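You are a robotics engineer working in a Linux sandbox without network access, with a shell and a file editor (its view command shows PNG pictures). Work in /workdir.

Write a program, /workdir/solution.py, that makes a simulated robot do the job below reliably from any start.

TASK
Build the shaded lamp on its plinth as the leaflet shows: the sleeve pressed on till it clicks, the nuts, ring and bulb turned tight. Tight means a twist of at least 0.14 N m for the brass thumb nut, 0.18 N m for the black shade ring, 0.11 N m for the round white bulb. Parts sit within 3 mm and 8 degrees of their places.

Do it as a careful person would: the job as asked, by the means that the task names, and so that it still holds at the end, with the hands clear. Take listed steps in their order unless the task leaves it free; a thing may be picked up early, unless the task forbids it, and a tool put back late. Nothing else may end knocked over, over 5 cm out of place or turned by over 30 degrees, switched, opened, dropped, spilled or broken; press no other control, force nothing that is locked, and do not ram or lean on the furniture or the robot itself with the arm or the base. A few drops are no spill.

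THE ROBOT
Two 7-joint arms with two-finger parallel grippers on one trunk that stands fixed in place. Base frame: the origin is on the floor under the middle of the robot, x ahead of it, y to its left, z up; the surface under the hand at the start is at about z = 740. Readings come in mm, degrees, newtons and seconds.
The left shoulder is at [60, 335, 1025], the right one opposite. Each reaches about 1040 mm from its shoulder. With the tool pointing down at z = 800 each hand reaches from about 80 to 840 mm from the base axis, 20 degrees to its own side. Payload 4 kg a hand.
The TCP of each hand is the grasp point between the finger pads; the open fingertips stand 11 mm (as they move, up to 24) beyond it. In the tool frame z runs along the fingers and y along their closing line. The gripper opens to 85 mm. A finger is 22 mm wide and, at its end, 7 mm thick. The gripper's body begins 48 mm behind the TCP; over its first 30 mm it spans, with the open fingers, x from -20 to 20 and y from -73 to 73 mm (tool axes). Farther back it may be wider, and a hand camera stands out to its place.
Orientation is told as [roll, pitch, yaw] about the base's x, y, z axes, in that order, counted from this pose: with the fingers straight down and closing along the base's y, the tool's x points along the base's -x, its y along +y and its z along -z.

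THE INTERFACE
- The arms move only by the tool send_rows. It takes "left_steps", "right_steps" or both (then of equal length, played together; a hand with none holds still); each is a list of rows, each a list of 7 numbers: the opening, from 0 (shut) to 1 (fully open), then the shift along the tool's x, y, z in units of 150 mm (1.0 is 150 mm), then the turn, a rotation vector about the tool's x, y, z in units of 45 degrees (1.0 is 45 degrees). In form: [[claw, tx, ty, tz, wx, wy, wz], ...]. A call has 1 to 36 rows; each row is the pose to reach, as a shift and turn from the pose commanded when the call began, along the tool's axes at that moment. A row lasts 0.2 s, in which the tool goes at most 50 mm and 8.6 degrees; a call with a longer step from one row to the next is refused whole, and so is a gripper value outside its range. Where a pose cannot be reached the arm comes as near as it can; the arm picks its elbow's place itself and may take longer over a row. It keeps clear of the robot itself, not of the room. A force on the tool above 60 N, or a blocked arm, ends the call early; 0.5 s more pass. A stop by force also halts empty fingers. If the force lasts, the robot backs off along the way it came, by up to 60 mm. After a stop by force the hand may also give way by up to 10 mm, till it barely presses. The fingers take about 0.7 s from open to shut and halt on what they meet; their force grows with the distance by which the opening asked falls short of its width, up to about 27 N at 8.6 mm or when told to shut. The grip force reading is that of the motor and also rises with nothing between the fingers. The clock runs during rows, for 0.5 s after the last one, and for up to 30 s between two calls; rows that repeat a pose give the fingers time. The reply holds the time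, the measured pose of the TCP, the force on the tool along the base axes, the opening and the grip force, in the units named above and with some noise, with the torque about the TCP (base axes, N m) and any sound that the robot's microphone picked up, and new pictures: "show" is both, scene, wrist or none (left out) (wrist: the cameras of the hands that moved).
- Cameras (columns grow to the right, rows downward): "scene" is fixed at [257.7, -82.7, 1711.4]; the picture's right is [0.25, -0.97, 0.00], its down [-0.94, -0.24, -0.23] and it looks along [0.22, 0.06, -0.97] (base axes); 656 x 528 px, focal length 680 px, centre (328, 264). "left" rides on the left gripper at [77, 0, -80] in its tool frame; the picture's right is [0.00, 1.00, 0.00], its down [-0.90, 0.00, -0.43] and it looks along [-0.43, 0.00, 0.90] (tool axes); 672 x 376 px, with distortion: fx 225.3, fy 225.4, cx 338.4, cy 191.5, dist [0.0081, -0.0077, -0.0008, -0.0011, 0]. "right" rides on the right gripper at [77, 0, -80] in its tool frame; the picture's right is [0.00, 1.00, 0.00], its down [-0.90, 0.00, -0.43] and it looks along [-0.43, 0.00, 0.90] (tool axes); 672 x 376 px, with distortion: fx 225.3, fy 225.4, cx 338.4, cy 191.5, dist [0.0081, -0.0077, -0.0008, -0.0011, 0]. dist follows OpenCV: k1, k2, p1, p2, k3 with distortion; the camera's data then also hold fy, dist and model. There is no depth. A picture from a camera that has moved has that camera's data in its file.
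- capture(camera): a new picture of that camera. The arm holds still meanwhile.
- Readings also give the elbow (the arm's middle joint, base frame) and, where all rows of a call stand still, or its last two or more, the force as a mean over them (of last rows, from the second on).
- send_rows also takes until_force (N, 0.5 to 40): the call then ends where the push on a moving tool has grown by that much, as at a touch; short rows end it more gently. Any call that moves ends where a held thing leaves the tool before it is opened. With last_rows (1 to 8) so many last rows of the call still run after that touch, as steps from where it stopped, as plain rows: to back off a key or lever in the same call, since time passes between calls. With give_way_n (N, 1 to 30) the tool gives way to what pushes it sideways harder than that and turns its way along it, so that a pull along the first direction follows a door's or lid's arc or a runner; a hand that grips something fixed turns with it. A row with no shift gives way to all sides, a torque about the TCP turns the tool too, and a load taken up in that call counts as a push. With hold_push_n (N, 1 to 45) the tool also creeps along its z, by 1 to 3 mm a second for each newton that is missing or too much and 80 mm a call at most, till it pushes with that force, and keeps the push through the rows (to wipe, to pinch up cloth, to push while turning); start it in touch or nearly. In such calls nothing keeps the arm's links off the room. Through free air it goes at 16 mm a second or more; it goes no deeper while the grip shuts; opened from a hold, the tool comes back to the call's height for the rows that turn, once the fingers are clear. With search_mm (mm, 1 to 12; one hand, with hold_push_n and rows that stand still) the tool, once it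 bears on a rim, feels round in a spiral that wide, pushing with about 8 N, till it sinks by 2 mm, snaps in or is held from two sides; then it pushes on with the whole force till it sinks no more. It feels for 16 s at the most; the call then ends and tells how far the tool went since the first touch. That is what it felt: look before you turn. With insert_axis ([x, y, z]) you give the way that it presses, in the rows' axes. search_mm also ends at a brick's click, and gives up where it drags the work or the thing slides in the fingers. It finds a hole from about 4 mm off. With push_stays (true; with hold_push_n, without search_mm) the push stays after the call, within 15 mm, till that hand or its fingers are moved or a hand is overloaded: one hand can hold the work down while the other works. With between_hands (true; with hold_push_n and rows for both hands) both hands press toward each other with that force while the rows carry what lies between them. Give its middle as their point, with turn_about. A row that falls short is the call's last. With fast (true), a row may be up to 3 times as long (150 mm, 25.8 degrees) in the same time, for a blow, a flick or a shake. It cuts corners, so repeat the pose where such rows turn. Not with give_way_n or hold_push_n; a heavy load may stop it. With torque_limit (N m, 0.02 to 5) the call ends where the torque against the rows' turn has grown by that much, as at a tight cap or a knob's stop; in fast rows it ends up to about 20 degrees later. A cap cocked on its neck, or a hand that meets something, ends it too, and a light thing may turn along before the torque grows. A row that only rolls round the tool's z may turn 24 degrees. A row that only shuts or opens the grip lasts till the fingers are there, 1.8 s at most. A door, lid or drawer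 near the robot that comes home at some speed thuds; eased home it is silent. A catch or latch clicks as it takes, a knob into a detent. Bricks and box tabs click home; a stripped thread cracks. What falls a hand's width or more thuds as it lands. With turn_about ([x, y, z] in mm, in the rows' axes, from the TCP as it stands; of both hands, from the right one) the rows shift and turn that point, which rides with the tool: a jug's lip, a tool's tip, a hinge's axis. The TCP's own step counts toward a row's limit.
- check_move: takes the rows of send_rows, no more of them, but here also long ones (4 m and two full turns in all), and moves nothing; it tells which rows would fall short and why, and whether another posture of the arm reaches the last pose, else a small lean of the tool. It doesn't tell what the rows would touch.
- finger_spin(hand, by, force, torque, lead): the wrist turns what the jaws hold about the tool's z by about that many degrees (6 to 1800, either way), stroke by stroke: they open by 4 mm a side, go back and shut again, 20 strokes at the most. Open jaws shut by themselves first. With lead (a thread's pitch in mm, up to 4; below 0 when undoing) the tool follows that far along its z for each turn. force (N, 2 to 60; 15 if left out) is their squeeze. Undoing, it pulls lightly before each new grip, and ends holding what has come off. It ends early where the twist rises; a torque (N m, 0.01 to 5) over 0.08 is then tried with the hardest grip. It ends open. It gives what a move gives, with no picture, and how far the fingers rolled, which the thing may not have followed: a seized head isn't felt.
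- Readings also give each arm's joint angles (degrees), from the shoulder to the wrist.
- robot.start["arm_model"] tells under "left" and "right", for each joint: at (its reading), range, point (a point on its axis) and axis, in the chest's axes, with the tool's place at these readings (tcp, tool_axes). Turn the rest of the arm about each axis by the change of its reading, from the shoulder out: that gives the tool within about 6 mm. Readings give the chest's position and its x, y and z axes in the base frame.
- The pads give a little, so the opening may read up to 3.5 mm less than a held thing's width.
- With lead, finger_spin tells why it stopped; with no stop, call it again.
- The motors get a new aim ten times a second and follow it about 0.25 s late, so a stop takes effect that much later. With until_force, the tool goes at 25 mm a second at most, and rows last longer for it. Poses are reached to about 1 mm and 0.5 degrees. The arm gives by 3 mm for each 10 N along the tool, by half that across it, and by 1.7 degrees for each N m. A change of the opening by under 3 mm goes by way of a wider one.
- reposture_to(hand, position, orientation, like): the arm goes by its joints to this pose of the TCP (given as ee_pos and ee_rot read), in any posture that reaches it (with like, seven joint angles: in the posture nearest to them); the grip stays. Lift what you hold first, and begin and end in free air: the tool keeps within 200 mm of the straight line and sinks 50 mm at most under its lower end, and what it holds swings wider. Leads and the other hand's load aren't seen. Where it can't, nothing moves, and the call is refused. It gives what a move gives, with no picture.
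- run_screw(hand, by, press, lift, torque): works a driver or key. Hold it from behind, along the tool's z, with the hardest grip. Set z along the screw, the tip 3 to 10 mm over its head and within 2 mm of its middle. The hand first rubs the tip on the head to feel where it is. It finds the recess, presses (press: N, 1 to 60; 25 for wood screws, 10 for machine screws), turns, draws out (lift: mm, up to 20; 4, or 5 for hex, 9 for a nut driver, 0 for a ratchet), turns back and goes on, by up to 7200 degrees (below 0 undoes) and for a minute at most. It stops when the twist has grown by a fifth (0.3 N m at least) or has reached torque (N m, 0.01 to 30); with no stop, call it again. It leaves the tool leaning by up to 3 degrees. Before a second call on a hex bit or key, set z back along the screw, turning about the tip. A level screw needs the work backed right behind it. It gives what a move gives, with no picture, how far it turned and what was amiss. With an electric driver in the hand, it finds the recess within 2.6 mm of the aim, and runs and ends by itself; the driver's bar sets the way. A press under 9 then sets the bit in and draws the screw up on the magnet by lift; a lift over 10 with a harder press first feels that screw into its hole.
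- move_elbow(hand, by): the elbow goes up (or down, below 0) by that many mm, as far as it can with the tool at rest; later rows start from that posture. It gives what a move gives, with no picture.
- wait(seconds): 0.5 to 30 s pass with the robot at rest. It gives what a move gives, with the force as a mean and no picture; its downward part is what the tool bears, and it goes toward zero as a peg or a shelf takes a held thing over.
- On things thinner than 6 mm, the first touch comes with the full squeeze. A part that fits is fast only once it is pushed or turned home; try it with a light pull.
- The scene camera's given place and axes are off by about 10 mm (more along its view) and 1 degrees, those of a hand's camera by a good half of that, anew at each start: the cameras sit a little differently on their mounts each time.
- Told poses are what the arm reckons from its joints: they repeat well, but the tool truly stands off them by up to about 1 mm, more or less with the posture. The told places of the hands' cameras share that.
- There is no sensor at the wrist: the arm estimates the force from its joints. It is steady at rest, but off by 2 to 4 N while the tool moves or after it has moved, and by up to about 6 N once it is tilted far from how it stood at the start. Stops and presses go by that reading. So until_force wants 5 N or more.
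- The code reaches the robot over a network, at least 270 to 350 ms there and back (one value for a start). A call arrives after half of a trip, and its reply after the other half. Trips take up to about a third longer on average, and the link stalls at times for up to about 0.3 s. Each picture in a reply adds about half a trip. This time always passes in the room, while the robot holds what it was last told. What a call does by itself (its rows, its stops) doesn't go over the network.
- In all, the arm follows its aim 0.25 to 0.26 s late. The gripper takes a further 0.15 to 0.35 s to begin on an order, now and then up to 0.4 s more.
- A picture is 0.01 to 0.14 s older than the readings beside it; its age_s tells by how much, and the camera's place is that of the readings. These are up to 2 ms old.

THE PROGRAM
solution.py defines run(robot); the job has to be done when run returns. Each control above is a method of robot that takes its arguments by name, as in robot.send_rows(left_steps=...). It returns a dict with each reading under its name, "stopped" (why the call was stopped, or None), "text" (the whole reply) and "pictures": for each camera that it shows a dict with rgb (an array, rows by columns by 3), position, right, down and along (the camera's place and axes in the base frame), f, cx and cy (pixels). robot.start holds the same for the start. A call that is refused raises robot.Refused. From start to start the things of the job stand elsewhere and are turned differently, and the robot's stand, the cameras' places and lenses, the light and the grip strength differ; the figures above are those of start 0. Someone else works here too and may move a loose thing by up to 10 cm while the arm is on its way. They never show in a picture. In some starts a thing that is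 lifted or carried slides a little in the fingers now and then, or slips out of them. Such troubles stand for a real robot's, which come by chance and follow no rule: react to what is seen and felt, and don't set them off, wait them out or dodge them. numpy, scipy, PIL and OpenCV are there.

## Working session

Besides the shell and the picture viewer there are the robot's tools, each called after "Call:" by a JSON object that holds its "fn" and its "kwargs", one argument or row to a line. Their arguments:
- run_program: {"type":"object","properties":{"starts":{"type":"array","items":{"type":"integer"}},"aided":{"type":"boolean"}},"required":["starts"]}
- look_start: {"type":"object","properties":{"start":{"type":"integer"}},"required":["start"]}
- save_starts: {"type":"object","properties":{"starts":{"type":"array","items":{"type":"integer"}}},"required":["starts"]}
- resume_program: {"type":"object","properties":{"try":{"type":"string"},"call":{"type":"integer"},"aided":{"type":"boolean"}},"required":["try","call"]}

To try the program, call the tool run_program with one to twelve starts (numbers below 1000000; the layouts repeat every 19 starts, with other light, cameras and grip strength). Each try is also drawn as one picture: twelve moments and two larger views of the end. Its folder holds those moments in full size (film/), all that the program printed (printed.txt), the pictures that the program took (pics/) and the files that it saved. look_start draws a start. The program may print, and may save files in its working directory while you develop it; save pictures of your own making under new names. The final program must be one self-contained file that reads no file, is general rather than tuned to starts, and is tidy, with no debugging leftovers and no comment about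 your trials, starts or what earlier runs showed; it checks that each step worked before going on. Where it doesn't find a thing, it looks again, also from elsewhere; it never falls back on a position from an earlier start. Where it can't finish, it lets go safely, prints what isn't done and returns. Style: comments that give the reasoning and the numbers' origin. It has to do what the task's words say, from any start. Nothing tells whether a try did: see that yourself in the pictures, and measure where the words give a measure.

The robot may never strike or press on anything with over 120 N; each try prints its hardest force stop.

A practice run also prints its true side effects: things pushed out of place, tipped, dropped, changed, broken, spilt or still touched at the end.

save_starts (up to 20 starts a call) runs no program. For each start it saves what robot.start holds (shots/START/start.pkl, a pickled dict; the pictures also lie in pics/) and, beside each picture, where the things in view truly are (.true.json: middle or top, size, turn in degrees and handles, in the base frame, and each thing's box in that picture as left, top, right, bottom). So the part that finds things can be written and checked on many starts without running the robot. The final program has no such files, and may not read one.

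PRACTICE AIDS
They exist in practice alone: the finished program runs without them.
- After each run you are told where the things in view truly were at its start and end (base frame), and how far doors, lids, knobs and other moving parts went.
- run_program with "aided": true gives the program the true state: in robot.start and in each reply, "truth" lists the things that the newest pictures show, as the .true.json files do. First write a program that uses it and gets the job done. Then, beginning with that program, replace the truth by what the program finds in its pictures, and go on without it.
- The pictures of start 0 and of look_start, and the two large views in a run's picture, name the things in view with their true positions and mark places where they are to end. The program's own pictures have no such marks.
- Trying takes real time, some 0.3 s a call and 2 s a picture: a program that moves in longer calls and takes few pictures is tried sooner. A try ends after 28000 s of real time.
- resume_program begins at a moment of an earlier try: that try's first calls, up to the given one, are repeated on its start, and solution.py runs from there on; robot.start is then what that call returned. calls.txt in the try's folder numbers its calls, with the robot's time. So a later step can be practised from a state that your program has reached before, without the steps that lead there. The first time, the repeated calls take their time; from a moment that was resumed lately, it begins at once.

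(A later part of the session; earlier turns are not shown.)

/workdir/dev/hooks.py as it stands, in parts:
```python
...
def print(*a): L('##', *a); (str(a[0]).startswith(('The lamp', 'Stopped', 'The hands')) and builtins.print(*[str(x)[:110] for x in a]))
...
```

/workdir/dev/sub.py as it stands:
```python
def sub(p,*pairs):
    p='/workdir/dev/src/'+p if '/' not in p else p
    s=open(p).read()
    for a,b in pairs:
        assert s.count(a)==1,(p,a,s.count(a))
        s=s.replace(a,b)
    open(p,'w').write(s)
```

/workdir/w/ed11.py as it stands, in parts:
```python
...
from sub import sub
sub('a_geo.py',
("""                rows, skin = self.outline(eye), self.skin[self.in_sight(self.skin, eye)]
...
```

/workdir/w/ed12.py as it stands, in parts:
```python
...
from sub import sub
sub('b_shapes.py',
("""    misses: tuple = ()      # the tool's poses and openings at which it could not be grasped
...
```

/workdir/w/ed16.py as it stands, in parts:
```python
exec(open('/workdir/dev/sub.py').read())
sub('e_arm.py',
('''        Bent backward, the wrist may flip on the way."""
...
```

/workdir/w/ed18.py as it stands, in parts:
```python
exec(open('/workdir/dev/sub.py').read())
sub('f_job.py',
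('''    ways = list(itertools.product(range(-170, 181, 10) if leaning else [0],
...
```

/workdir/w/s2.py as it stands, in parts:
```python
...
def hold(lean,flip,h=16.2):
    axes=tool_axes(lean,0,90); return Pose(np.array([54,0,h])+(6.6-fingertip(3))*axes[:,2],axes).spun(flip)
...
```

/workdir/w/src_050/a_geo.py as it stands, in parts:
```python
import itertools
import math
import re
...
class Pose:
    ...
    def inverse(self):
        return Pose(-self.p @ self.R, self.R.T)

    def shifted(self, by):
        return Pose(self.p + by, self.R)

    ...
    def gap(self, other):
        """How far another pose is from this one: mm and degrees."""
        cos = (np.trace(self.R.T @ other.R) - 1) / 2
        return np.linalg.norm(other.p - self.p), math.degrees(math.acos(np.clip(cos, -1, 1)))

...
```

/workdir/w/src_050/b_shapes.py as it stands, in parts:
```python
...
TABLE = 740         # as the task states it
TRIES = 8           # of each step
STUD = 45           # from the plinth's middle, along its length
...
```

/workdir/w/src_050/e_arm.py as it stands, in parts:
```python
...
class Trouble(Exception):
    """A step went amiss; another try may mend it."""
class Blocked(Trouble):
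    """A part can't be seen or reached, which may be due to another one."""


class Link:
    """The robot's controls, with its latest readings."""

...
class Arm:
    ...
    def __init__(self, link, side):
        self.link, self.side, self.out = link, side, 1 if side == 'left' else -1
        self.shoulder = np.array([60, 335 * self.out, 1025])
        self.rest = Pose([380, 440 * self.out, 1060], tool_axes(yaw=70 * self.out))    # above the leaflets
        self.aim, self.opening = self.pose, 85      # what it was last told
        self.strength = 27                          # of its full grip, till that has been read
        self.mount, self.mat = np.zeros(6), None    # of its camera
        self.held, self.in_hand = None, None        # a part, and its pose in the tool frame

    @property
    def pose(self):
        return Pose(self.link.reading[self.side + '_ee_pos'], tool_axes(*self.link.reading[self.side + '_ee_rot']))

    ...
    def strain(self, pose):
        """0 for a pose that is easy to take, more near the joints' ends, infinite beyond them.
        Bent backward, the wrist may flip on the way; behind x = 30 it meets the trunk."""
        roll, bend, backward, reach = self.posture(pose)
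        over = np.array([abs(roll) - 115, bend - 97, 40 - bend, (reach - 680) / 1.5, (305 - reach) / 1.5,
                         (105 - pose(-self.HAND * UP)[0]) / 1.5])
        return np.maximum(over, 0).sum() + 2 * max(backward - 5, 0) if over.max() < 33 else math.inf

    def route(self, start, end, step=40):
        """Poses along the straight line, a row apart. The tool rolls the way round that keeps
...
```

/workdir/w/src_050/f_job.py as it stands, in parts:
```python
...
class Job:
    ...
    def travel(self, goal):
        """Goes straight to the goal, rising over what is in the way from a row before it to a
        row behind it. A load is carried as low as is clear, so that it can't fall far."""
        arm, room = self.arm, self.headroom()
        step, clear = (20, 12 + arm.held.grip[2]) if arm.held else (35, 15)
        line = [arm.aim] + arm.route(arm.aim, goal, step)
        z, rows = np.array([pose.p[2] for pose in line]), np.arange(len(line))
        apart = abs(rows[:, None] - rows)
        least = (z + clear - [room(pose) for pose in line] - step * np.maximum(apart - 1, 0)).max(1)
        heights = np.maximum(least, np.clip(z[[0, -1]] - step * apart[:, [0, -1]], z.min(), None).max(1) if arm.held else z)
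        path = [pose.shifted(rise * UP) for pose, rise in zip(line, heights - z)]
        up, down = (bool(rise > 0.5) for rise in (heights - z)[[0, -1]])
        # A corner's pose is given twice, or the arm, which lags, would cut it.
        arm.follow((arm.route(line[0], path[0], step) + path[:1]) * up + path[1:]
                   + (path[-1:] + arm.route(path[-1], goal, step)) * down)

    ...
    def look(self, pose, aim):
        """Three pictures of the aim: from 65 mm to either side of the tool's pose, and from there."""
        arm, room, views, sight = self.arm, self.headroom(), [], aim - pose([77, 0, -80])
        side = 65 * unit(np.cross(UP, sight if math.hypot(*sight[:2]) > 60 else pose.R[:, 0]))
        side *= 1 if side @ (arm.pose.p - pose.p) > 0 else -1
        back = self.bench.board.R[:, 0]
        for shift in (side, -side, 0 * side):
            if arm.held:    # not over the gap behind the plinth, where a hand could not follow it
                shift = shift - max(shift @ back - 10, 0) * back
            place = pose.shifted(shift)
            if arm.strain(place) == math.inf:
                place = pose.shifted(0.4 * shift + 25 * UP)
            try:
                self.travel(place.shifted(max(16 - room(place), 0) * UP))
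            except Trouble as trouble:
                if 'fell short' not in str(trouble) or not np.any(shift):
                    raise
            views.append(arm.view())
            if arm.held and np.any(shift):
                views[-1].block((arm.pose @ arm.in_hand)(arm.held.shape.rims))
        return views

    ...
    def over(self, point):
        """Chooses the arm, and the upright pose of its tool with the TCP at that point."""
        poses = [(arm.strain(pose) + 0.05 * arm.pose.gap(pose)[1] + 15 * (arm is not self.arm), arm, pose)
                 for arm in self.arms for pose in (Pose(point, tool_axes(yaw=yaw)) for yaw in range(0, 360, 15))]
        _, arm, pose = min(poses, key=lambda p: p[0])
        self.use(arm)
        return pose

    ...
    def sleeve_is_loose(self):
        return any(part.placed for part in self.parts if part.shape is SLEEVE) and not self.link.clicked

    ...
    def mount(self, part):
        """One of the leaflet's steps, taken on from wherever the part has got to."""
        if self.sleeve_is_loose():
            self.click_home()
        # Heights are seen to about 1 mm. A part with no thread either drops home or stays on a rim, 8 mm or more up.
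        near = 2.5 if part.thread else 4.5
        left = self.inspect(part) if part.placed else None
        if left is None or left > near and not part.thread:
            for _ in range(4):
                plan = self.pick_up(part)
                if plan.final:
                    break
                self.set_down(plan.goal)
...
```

```bash
cd /workdir; cat dev/src/c_view.py; sed -n 140,400p dev/src/d_find.py
```

```text
# ---------------------------------------------------------------- pictures

# Colours as ranges of redness, goldness and lightness: logarithms of ratios to the green mat
# in the same camera, which takes out that camera's cast and gain.
COLOURS = {'mat': ((-0.4, 0.08), (-0.1, 0.25), (-0.8, 0.4)),
           'wood': ((0.36, 0.8), (-0.15, 0.1), (-0.9, 0.0)),
           'brass': ((0.05, 0.9), (0.18, 2), (-2, 1.5)),
           'beige': ((0.15, 0.48), (-0.13, 2), (-0.8, 1.3)),
           'black': ((-0.1, 0.6), (-0.4, 0.1), (-5, -0.4)),
           'white': ((0.03, 0.5), (-0.35, 0.02), (0.15, 3))}


def lookup(image, uv, how=cv2.INTER_LINEAR):
    """The image's values at a two-dimensional array of points."""
    return cv2.remap(image, np.float32(uv), None, how)


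class View:
    """One picture, freed of its distortion, with the place it was taken from."""

    CELL = 4        # pixels, the grid of the map of what blocks the sight

    def __init__(self, picture, mount=np.zeros(6)):
        self.f = np.array([picture['f'], picture.get('fy', picture['f'])])
        self.centre = np.array([picture['cx'], picture['cy']])
        self.K = np.array([[self.f[0], 0, self.centre[0]], [0, self.f[1], self.centre[1]], [0, 0, 1]])
        self.size = picture['rgb'].shape[1::-1]
        source, _ = cv2.initUndistortRectifyMap(self.K, np.array(picture.get('dist', np.zeros(5)), float),
                                                None, self.K, self.size, cv2.CV_32FC2)
        self.rgb = cv2.remap(np.ascontiguousarray(picture['rgb']), source, None, cv2.INTER_CUBIC,
                             borderMode=cv2.BORDER_REPLICATE)
        axes = np.array([picture['right'], picture['down'], picture['along']], float).T
        self.told = Pose(picture['position'], Rotation.from_matrix(axes).as_matrix())
        self.remount(mount)
        self.free = np.full((self.size[1] // self.CELL, self.size[0] // self.CELL), 1e4, np.float32)
        self.free[[0, -1]] = self.free[:, [0, -1]] = 0
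        self.mat, self.maps = None, {}

    def remount(self, mount):
        """Corrects the told place by a shift and a turn in the camera's own axes."""
        self.pose = self.told @ Pose(mount[:3], turn(mount[3:], 1))

    def project(self, points):
        q = np.float32(points - self.pose.p) @ np.float32(self.K @ self.pose.R.T).T
        depth = np.maximum(q[..., 2], 1)
        return q[..., :2] / depth[..., None], depth

    def rays(self, uv):
        """Directions in the camera's axes, of depth 1."""
        return np.concatenate([(uv - self.centre) / self.f, np.ones_like(uv[..., :1])], -1)

    def block(self, corners):
        """Notes that the sight ends at the convex body with these corners."""
        uv, depth = self.project(corners)
        shadow = np.zeros(self.free.shape, np.uint8)
        cv2.fillConvexPoly(shadow, cv2.convexHull(np.int32(uv[depth > 5] / self.CELL)), 1)
        shadow = cv2.dilate(shadow, np.ones((3, 3), np.uint8)) > 0
        self.free[shadow] = np.minimum(self.free[shadow], np.median(depth) - 10)

    def cell(self, uv):
        index = (uv / self.CELL).astype(int)
        return index[..., 1].clip(0, self.free.shape[0] - 1), index[..., 0].clip(0, self.free.shape[1] - 1)

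    def sees(self, uv, depth):
        return (depth > 20) & (depth < self.free[self.cell(uv)])

    def colour(self, name):
        """How well each pixel agrees with one of COLOURS, from 0 to 255."""
        if name not in self.maps:
            r, g, b = np.moveaxis(np.log((cv2.GaussianBlur(np.float32(self.rgb), None, 0.8) + 6) / (self.mat + 6)), 2, 0)
            agreement = 255.0
            for value, (low, high), soft in zip((r - g, g - b - 0.55 * (r - g), (r + g + b) / 3),
                                                COLOURS[name], (0.1, 0.1, 0.3)):
                agreement = agreement * np.clip(np.minimum(value - low, high - value) / soft + 0.5, 0, 1)
            self.maps[name] = np.uint8(agreement)
        return self.maps[name]

    def rough_edges(self, uv, normal):
        """Like the second measure of edges(), but on a blurred picture, and quick."""
        if 'edges' not in self.maps:
            soft = cv2.GaussianBlur(np.float32(self.rgb), None, 1.2)
            gx, gy = (cv2.Sobel(soft, -1, dx, 1 - dx, scale=0.125) for dx in (1, 0))
            xx, yy, xy = (gx * gx).sum(2), (gy * gy).sum(2), (gx * gy).sum(2)
            doubled = np.dstack([xx - yy, 2 * xy]) / (xx + yy + (2.5 + 0.01 * soft.sum(2)) ** 2)[..., None]
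            self.maps['edges'] = np.int16(1000 * doubled)
        m, x, y = lookup(self.maps['edges'], uv), normal[..., 0], normal[..., 1]
        return (m[..., 0] * (x * x - y * y) + m[..., 1] * 2 * x * y) / 1000

    def edges(self, uv, normal):
        """By how much the colour changes faster across an edge than along it: as it is, and
        scaled to level off at 1 for clear edges, whatever their contrast."""
        if 'fine' not in self.maps:
            self.maps['fine'] = cv2.GaussianBlur(np.int16(self.rgb) * 16, None, 0.6)
        a, b, c, d = (np.float32(lookup(self.maps['fine'], uv + 0.5 * way, cv2.INTER_CUBIC)) / 16
                      for way in (normal, -normal, normal[..., ::-1] * [1, -1], normal[..., ::-1] * [-1, 1]))
        across, along = ((a - b) ** 2).sum(-1), ((c - d) ** 2).sum(-1)
        faint = 3.2 + 0.013 * c.sum(-1)     # the grain, which grows with the brightness
        return across - along, (across - along) / (across + along + faint ** 2)

    def across(self, points, ways):
        """Where edge points fall in the picture, whether they are in sight, and the edge's normal."""
        uv, depth = self.project(points)
        along = unit(self.project(points + 0.5 * ways)[0] - uv)
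        return uv, self.sees(uv, depth), np.stack([-along[..., 1], along[..., 0]], -1)


def calibrate(views):
    """The camera's error on its mount: the one that makes the rays to each spot, seen in two of
    the pictures, meet. Returns it and those spots, or None if too few were matched."""
    sift = cv2.SIFT_create(contrastThreshold=0.012, enable_precise_upscale=True)
    spots = []
    for view in views:
        keys, marks = sift.detectAndCompute(cv2.cvtColor(view.rgb, cv2.COLOR_RGB2GRAY), None)
        uv = np.array([k.pt for k in keys])
        use = (np.array([k.size for k in keys]) < 10) & view.sees(uv, 150)
        spots.append((unit(view.rays(uv[use])), np.sqrt(marks / marks.sum(1, keepdims=True))[use]))
    pairs, rays = [], []
    for i, a in enumerate(views):
        for j, b in enumerate(views[:i]):
            alike = spots[i][1] @ spots[j][1].T
            best, top = alike.argmax(1), np.sort(alike, 1)[:, -2:]
            sure = (alike.argmax(0)[best] == np.arange(len(best))) & (1 - top[:, 1] < 0.64 * (1 - top[:, 0]))
            ra, rb = spots[i][0][sure], spots[j][0][best[sure]]
            wa, wb, base = ra @ a.told.R.T, rb @ b.told.R.T, b.told.p - a.told.p
            square = np.cross(wa, wb)
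            size = (square ** 2).sum(1) + 1e-9
            ta, tb = ((np.cross(base, w) * square).sum(1) / size for w in (wb, wa))
            near = (abs(square @ base) < 25 * np.sqrt(size)) & (np.minimum(ta, tb) > 120) & (np.maximum(ta, tb) < 700)
            pairs += [(i, j)] * near.sum()
            rays.append(np.stack([ra[near], rb[near]], 1))
    if len(pairs) < 150:
        return None
    pairs, rays = np.array(pairs), np.vstack(rays)

    def sights(mount):
        for view in views:
            view.remount(mount)
        axes, places = np.array([v.pose.R for v in views]), np.array([v.pose.p for v in views])
        return *np.einsum('npij,npj->pni', axes[pairs], rays), places[pairs[:, 0]], places[pairs[:, 1]]

    def misses(mount):
        wa, wb, a, b = sights(mount)
        spread = (np.cross(b - a, wa) ** 2 + np.cross(b - a, wb) ** 2).sum(1)
        return (np.cross(wa, wb) * (b - a)).sum(1) / np.sqrt(spread) * views[0].f[0]

    mount = np.zeros(6)
    for pixels in (3, 1, 0.4):
        mount = least_squares(misses, mount, loss='cauchy', f_scale=pixels).x
    wa, wb, a, b = sights(mount)
    square = np.cross(wa, wb)
    size = (square ** 2).sum(1) + 1e-9
    points = a + wa * ((np.cross(b - a, wb) * square).sum(1) / size)[:, None]
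    return mount, points[(abs(misses(mount)) < 0.7) & (size > 0.15 ** 2)]


# ---------------------------------------------------------------- fitting a shape to pictures

def visible_outline(shape, pose, view, covers):
    """The rows of the shape's outline that are hidden neither by itself nor by the covers."""
    rows = shape.outline(pose.inverse()(view.pose.p))
    for cover in covers:
        into = cover.pose.inverse()
        points, eye = (into @ pose)(rows[:, :3]), into(view.pose.p)
        off = np.linalg.norm(np.cross(cover.shape.middle - points, unit(eye - points)), axis=1)
        doubtful = np.flatnonzero(off < cover.shape.size)
        rows = np.delete(rows, doubtful[~cover.shape.in_sight(points[doubtful], eye)], 0)
    return rows


def fit(shape, pose, views, shift=(5, 5, 5), twist=(10, 10, 10), reach=4.0, covers=(), axes=np.eye(3)):
    """Moves the shape until its outline lies on the pictures' edges. shift (mm) and twist
    (degrees) say how far off the given pose may be, along and about these axes; reach is
    how far, in pixels, edges are first looked for. Returns the pose, the share of the outline
    that lies on an edge, and how much outline was in sight (about 1 for each 2 mm)."""
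    both = np.kron(np.eye(2), axes)
    stiffness = both / np.r_[shift, np.radians(twist)] ** 2 @ both.T
    moved, share, amount = np.zeros(6), 0.0, 0.0
    for pixels in [reach, reach] + list(np.geomspace(reach, 1.5, 4)) + [1.5]:
        steps = np.arange(-math.ceil(2 * pixels) - 1, math.ceil(2 * pixels) + 2) / 2
        middle = pose(shape.middle)
        H, g, share, amount = stiffness.copy(), -stiffness @ moved, 0.0, 0.0
        for view in views:
            rows = visible_outline(shape, pose, view, covers)
            points = pose(rows[:, :3])
            uv, seen, normal = view.across(points, rows[:, 3:6] @ pose.R.T)
            if seen.sum() < 5:
                continue
            points, uv, normal, weight = points[seen], uv[seen], normal[seen], rows[seen, 6]
            raw, clear = view.edges(uv[:, None] + normal[:, None] * steps[:, None], normal[:, None])
            raw = np.sqrt(np.maximum(raw, 0))
            before, here, after = raw[:, :-2], raw[:, 1:-1], raw[:, 2:]
            appeal = ((here >= before) & (here > after)) * here ** 0.5 * np.exp(-(steps[1:-1] / pixels) ** 2)
            pick = np.arange(len(uv)), appeal.argmax(1)
            bend = np.minimum(before[pick] - 2 * here[pick] + after[pick], -1e-6)
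            off = steps[1:-1][pick[1]] + np.clip(0.25 * (before[pick] - after[pick]) / bend, -0.25, 0.25)
            trust = weight * (appeal[pick] > 0) * np.maximum(clear[:, 1:-1][pick], 0)
            share += trust @ np.exp(-(off / 0.9) ** 2)
            amount += weight.sum()
            # Pixels across the edge for each mm that a point moves. Neighbouring points err
            # together, so each counts as good to 1 pixel only.
            q = (points - view.pose.p) @ view.pose.R
            slope = normal * view.f / q[:, 2:]
            slope = np.c_[slope, -(slope * q[:, :2]).sum(1) / q[:, 2]] @ view.pose.R.T
            J = np.c_[slope, np.cross(points - middle, slope)]
            trust /= 1 + (off / (0.4 * pixels)) ** 2
            H += (J.T * trust) @ J
            g += (J.T * trust) @ off
        step = np.linalg.solve(H, g)
        moved += step
        R = Rotation.from_rotvec(step[3:]).as_matrix() @ pose.R
        pose = Pose(middle + step[:3] - R @ shape.middle, R)
    return pose, share / max(amount, 1), amount


def best_fit(shape, pose, offsets, *how):
    """The best of several fits, for a pose that may be off by more than its edges are apart."""
    return max((fit(shape, pose.shifted(offset), *how) for offset in offsets), key=lambda f: f[1])
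    places = places - fall(places[..., None, :])[..., None] * UP
    chance = np.maximum(*[colour_map(views, part.colour, places + height * UP)
                          for height in (0.72 * shape.height, min(shape.radius, shape.height / 2))])
    chance = cv2.blur(chance, [int(shape.radius / 2) | 1] * 2)
    lookalikes = [(o.pose(o.shape.middle), min(o.shape.radius, 22) + 6) for o in others if o.colour == part.colour and not o.home]
    lookalikes.append((bench.board(BULB_BLOCK), 0 if shape is BULB else 30))

    def taken(points):
        return bench.elsewhere[bench.cell(points)] | np.any(
            [np.linalg.norm((points - at)[..., :2], axis=-1) < radius for at, radius in lookalikes], 0)

    count = 2400 if part.colour == 'white' else 1200    # the table is white too
    where = places.reshape(-1, 3)[evenly((chance ** 2 * ~taken(places)).ravel() + 1e-9, count)]
    where[:, 2] = 0     # x, y and the height of the gap under it
    tilts = rng.choice([0, 0, 0, 0, 20, 45, 70, 90, 105, 180] if shape.round and shape is not SHADE else [0, 0, 0, 12, 25, 35], count)
    axes = Rotation.from_euler('zyz', np.c_[rng.uniform(0, 360, count), tilts, rng.uniform(0, 360, count)], degrees=True)
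    if was:
        where[::8] = was(shape.middle) * [1, 1, 0] + rng.normal(size=(count // 8, 3)) * [3, 3, 0]
        axes[::16] = Rotation.from_matrix([was.R] * (count // 16))
    rims = np.float32(shape.rims[evenly(np.ones(len(shape.rims)), 80)] - shape.middle)
    kept = np.zeros((0, 16))    # score, where, middle, axes
    for size, keep in zip(np.geomspace(1, 0.12, 12), (90, 70, 50, 40, 30, 24, 18, 14, 12, 10, 8, 8)):
        R = axes.as_matrix()
        middles = where * [1, 1, 0]
        middles[:, 2] = where[:, 2] - fall(middles[:, None] + rims @ R.swapaxes(1, 2))
        score = likeness(part, middles, R, views)[0] - 0.004 * where[:, 2] - taken(middles)
        kept = np.vstack([kept, np.c_[score, where, middles, R.reshape(-1, 9)]])
        kept = kept[np.argsort(-kept[:, 0])]
        ways = kept[:, 9::3] if shape.round else kept[:, 7::3]
        chosen, left = [], np.ones(len(kept), bool)
        while left.any() and len(chosen) < keep:
            chosen.append(left.argmax())
            apart = np.linalg.norm(kept[:, 4:7] - kept[chosen[-1], 4:7], axis=1)
            left &= (apart > 0.6 * shape.radius) | (ways @ ways[chosen[-1]] < 0.8)
        kept = kept[chosen]
        children = kept[np.arange(max(6 * len(kept), 250)) % len(kept)]
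        noise = rng.normal(size=(len(children), 6)) * size * rng.choice([0.3, 1], (len(children), 1))
        where = children[:, 1:4] + noise[:, :3] * [*[2 + 0.15 * shape.radius] * 2, 2]
        where[:, 2] = np.maximum(where[:, 2], 0)
        axes = (Rotation.from_rotvec(noise[:, 3:] * ([25, 25, 25] if shape.radius < 30 else [8, 8, 20]), degrees=True)
                * Rotation.from_matrix(children[:, 7:].reshape(-1, 3, 3)))
    return [Pose(row[4:7] - row[9::3] * shape.middle[2], row[7:].reshape(3, 3)) for row in kept]


def locate(part, views, bench, others, places, was=None):
    """The part's pose if it shows among the places or where it was, else None."""
    shape, fall, found = part.shape, bench.support(others), []
    covers = [o for o in others if o.shape is not PLINTH]

    def gap(pose):
        """How far it is from resting on what is under it, tried a little to each side for the
        board's edge. However the bulb lies, its cap rests on something too."""
        return max(min(abs(fall(pose(rims) + [x, y, 0])) for x in (-2, 0, 2) for y in (-2, 0, 2))
                   for rims in [shape.rims] + [shape.rims[shape.rims[:, 2] < 25]] * (shape is BULB))

    def turned(pose, R):
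        return Pose(pose(shape.middle) - R @ shape.middle, R)

    poses = candidates(part, views, bench, others, places, was)
    for pose in poses[:3]:
        # Most things stand square, the small ones look alike from both ends, and a bulb that has
        # fallen over lies at 80 degrees.
        lying = [turn(UP, a) @ unit(pose.axis * [1, 1, 0]) + 0.18 * UP for a in (0, 25, -25) if shape is BULB and pose.tilt > 20]
        for axis in (UP, -UP, -pose.axis) if shape in (NUT, INSERT) else (UP, *lying):
            other = turned(pose, swing(pose.axis, axis) @ pose.R)
            poses.append(other.shifted(-fall(other(shape.rims)) * UP))
    for pose in poses:
        middle = pose(shape.middle)
        if any(np.linalg.norm(middle - o.pose(o.shape.middle)) < 0.75 * min(o.shape.radius, 20) + 4 for o in others):
            continue    # that is the other thing
        near = sorted((v for v in views if v.sees(*v.project(middle))), key=lambda v: np.linalg.norm(v.pose.p - middle))[:6]
        pose, share, amount = fit(shape, pose, near, (3, 3, 1), reach=3, covers=covers)
        score, inside, beside = np.ravel(likeness(part, pose(shape.middle)[None], pose.R[None], views))
        merit = share + 0.25 * score + 0.15 * inside - 0.45 * beside - 0.03 * min(gap(pose), 10 if shape is BULB else 5)
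        if len(near) > 1 and inside > 0.3 and merit > 0.54:
            found.append((merit + 0.1 * math.log(amount / len(near)) - 0.0002 * pose.tilt, pose, near))
    if not found:
        return None
    _, pose, near = max(found, key=lambda f: f[0])
    pose = fit(shape, pose, near, (3, 3, 2), reach=3, covers=covers)[0]
    # The ring looks the same either way up; it is taken to have kept its way.
    axis = -pose.axis if shape is RING and pose.axis @ (was.axis if was else UP) < 0 else pose.axis
    if shape is BULB and gap(turned(pose, np.eye(3))) < 6:
        axis = UP       # the ball may hide the cap, but nothing else would carry it so high
    way = np.sign(axis[2])
    flat = np.ptp(bench.relief(others, 1.5, False)(pose(shape.rims) * [1, 1, 0])) < 1
    if angle(axis, way * UP) < (25 if flat else 5):     # it can only be standing square
        # Either way up, a nut or the insert looks much alike. The true way explains more lines,
        # and is not seen 2 or 3 mm off the ground.
        ways = [best_fit(shape, turned(pose, bench.board.R * [w, 1, w] if shape.round else swing(axis, w * UP) @ pose.R),
                         np.outer((0, 2.5, -2.5) if shape in (NUT, INSERT) else [0], UP),
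                         near, (2, 2, 2), (0.01, 0.01, 0.01 if shape.round else 2), 2.5, covers)
                for w in ((1, -1) if shape in (NUT, INSERT) else [way])]
        pose = max(ways, key=lambda f: f[1] + 0.2 * math.log(f[2] + 1) - 0.04 * gap(f[0]))[0]
        drop = fall(pose(shape.rims))       # the ground's height is known better than its own
        return pose.shifted(-drop * UP) if abs(drop) < 3 else pose
    if 0.5 < gap(pose) and 0 < fall(pose(shape.rims)) < 4:      # it can't be floating
        pose = fit(shape, pose.shifted(-fall(pose(shape.rims)) * UP), near, (3, 3, 0.1), (5, 5, 5), 2.5, covers)[0]
        axis = pose.axis * np.sign(pose.axis @ axis)
    if shape.round:     # choose its y level, so that a hand can close along it
        level = unit(np.cross(UP, axis) + 0.03 * bench.board.R[:, 1])
        return turned(pose, Rotation.from_matrix(np.c_[np.cross(level, axis), level, axis]).as_matrix())
    return pose
```

```bash
cd /workdir; grep -l Traceback runs/*/log.txt | tail; for f in $(grep -l Traceback runs/0[345]*/log.txt); do grep -A30 Traceback $f | grep -E "Error|Exception|Stop" | head -2; done; cat dev/sub.py
```

```text
runs/014_start114/log.txt
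runs/014_start116/log.txt
runs/014_start125/log.txt
runs/020_start114/log.txt
runs/025_start114/log.txt
def sub(p,*pairs):
    p='/workdir/dev/src/'+p if '/' not in p else p
    s=open(p).read()
    for a,b in pairs:
        assert s.count(a)==1,(p,a,s.count(a))
        s=s.replace(a,b)
    open(p,'w').write(s)
```

```bash
cd /workdir; cp -r dev/src w/src_050b; cat > w/ed19.py <<'EOF'
exec(open('/workdir/dev/sub.py').read())
sub('a_geo.py',('import itertools\n','''"""Builds the shaded lamp in the leaflet's order: holder, two nuts, insert, sleeve, shade, ring, bulb.

The hand cameras are calibrated on the bench, and each part is found by fitting its shape to their
pictures. It is looked at again before it is grasped, in the fingers, and once it is on the lamp;
the sleeve must be heard to click, and a thread must be felt to hold. A step that goes amiss is
taken up again from wherever the part has got to. Lengths are in mm and angles in degrees.
"""
import itertools
'''))
sub('b_shapes.py',('TRIES = 8           # of each step','TRIES = 12          # of each step'))
sub('e_arm.py',('''    """A part can't be seen or reached, which may be due to another one."""
''','''    """A part can't be seen or reached, which may be due to another one."""


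MISHAPS = (Trouble, ValueError, IndexError)     # the last two, if a fit has nothing to work on
'''),
('''        self.held, self.in_hand = None, None        # a part, and its pose in the tool frame
''','''        self.held, self.in_hand = None, None        # a part, and its pose in the tool frame
        self.jolts = 0                              # how often it has popped the sleeve's catch
'''))
sub('f_job.py',
('''        row behind it. A load is carried as low as is clear, so that it can't fall far."""''',
'''        row behind it. A load is carried as low as is clear, so that it can't fall far, and goes
        by way of the mat's inner part, away from the table's edges and the leaflet."""'''),
('''        line = [arm.aim] + arm.route(arm.aim, goal, step)
''','''        line, board = [arm.aim], self.bench.board
        if arm.held and arm.aim.gap(goal)[0] > 150:
            u, v, _ = board.inverse()((arm.aim @ arm.in_hand).p)
            line += arm.route(arm.aim, arm.aim.shifted(board.R @ [np.clip(u, -95, 70) - u, min(v, 210) - v, 0]), step)
        line += arm.route(line[-1], goal, step)
'''),
('''        poses = [(arm.strain(pose) + 0.05 * arm.pose.gap(pose)[1] + 15 * (arm is not self.arm), arm, pose)''',
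 '''        poses = [(arm.strain(pose) + 0.05 * arm.pose.gap(pose)[1] + 15 * (arm is not self.arm) + 25 * arm.jolts, arm, pose)'''),
('''        if self.sleeve_is_loose():
            raise Trouble("the sleeve's catch let go")''','''        if self.sleeve_is_loose():
            self.arm.jolts += 1
            raise Trouble("the sleeve's catch let go")'''),
('''                except Trouble as trouble:
                    last = trouble''','''                except MISHAPS as trouble:
                    last = trouble'''),
('''    except Trouble as trouble:
        print(f'Stopped''','''    except MISHAPS as trouble:
        print(f'Stopped'''),
('''    except Trouble as trouble:
        print(f'The hands''','''    except MISHAPS as trouble:
        print(f'The hands'''),
)
EOF
python3 w/ed19.py && dev/mk.sh dev/hooks.py
```

```text
1874 solution.py
```

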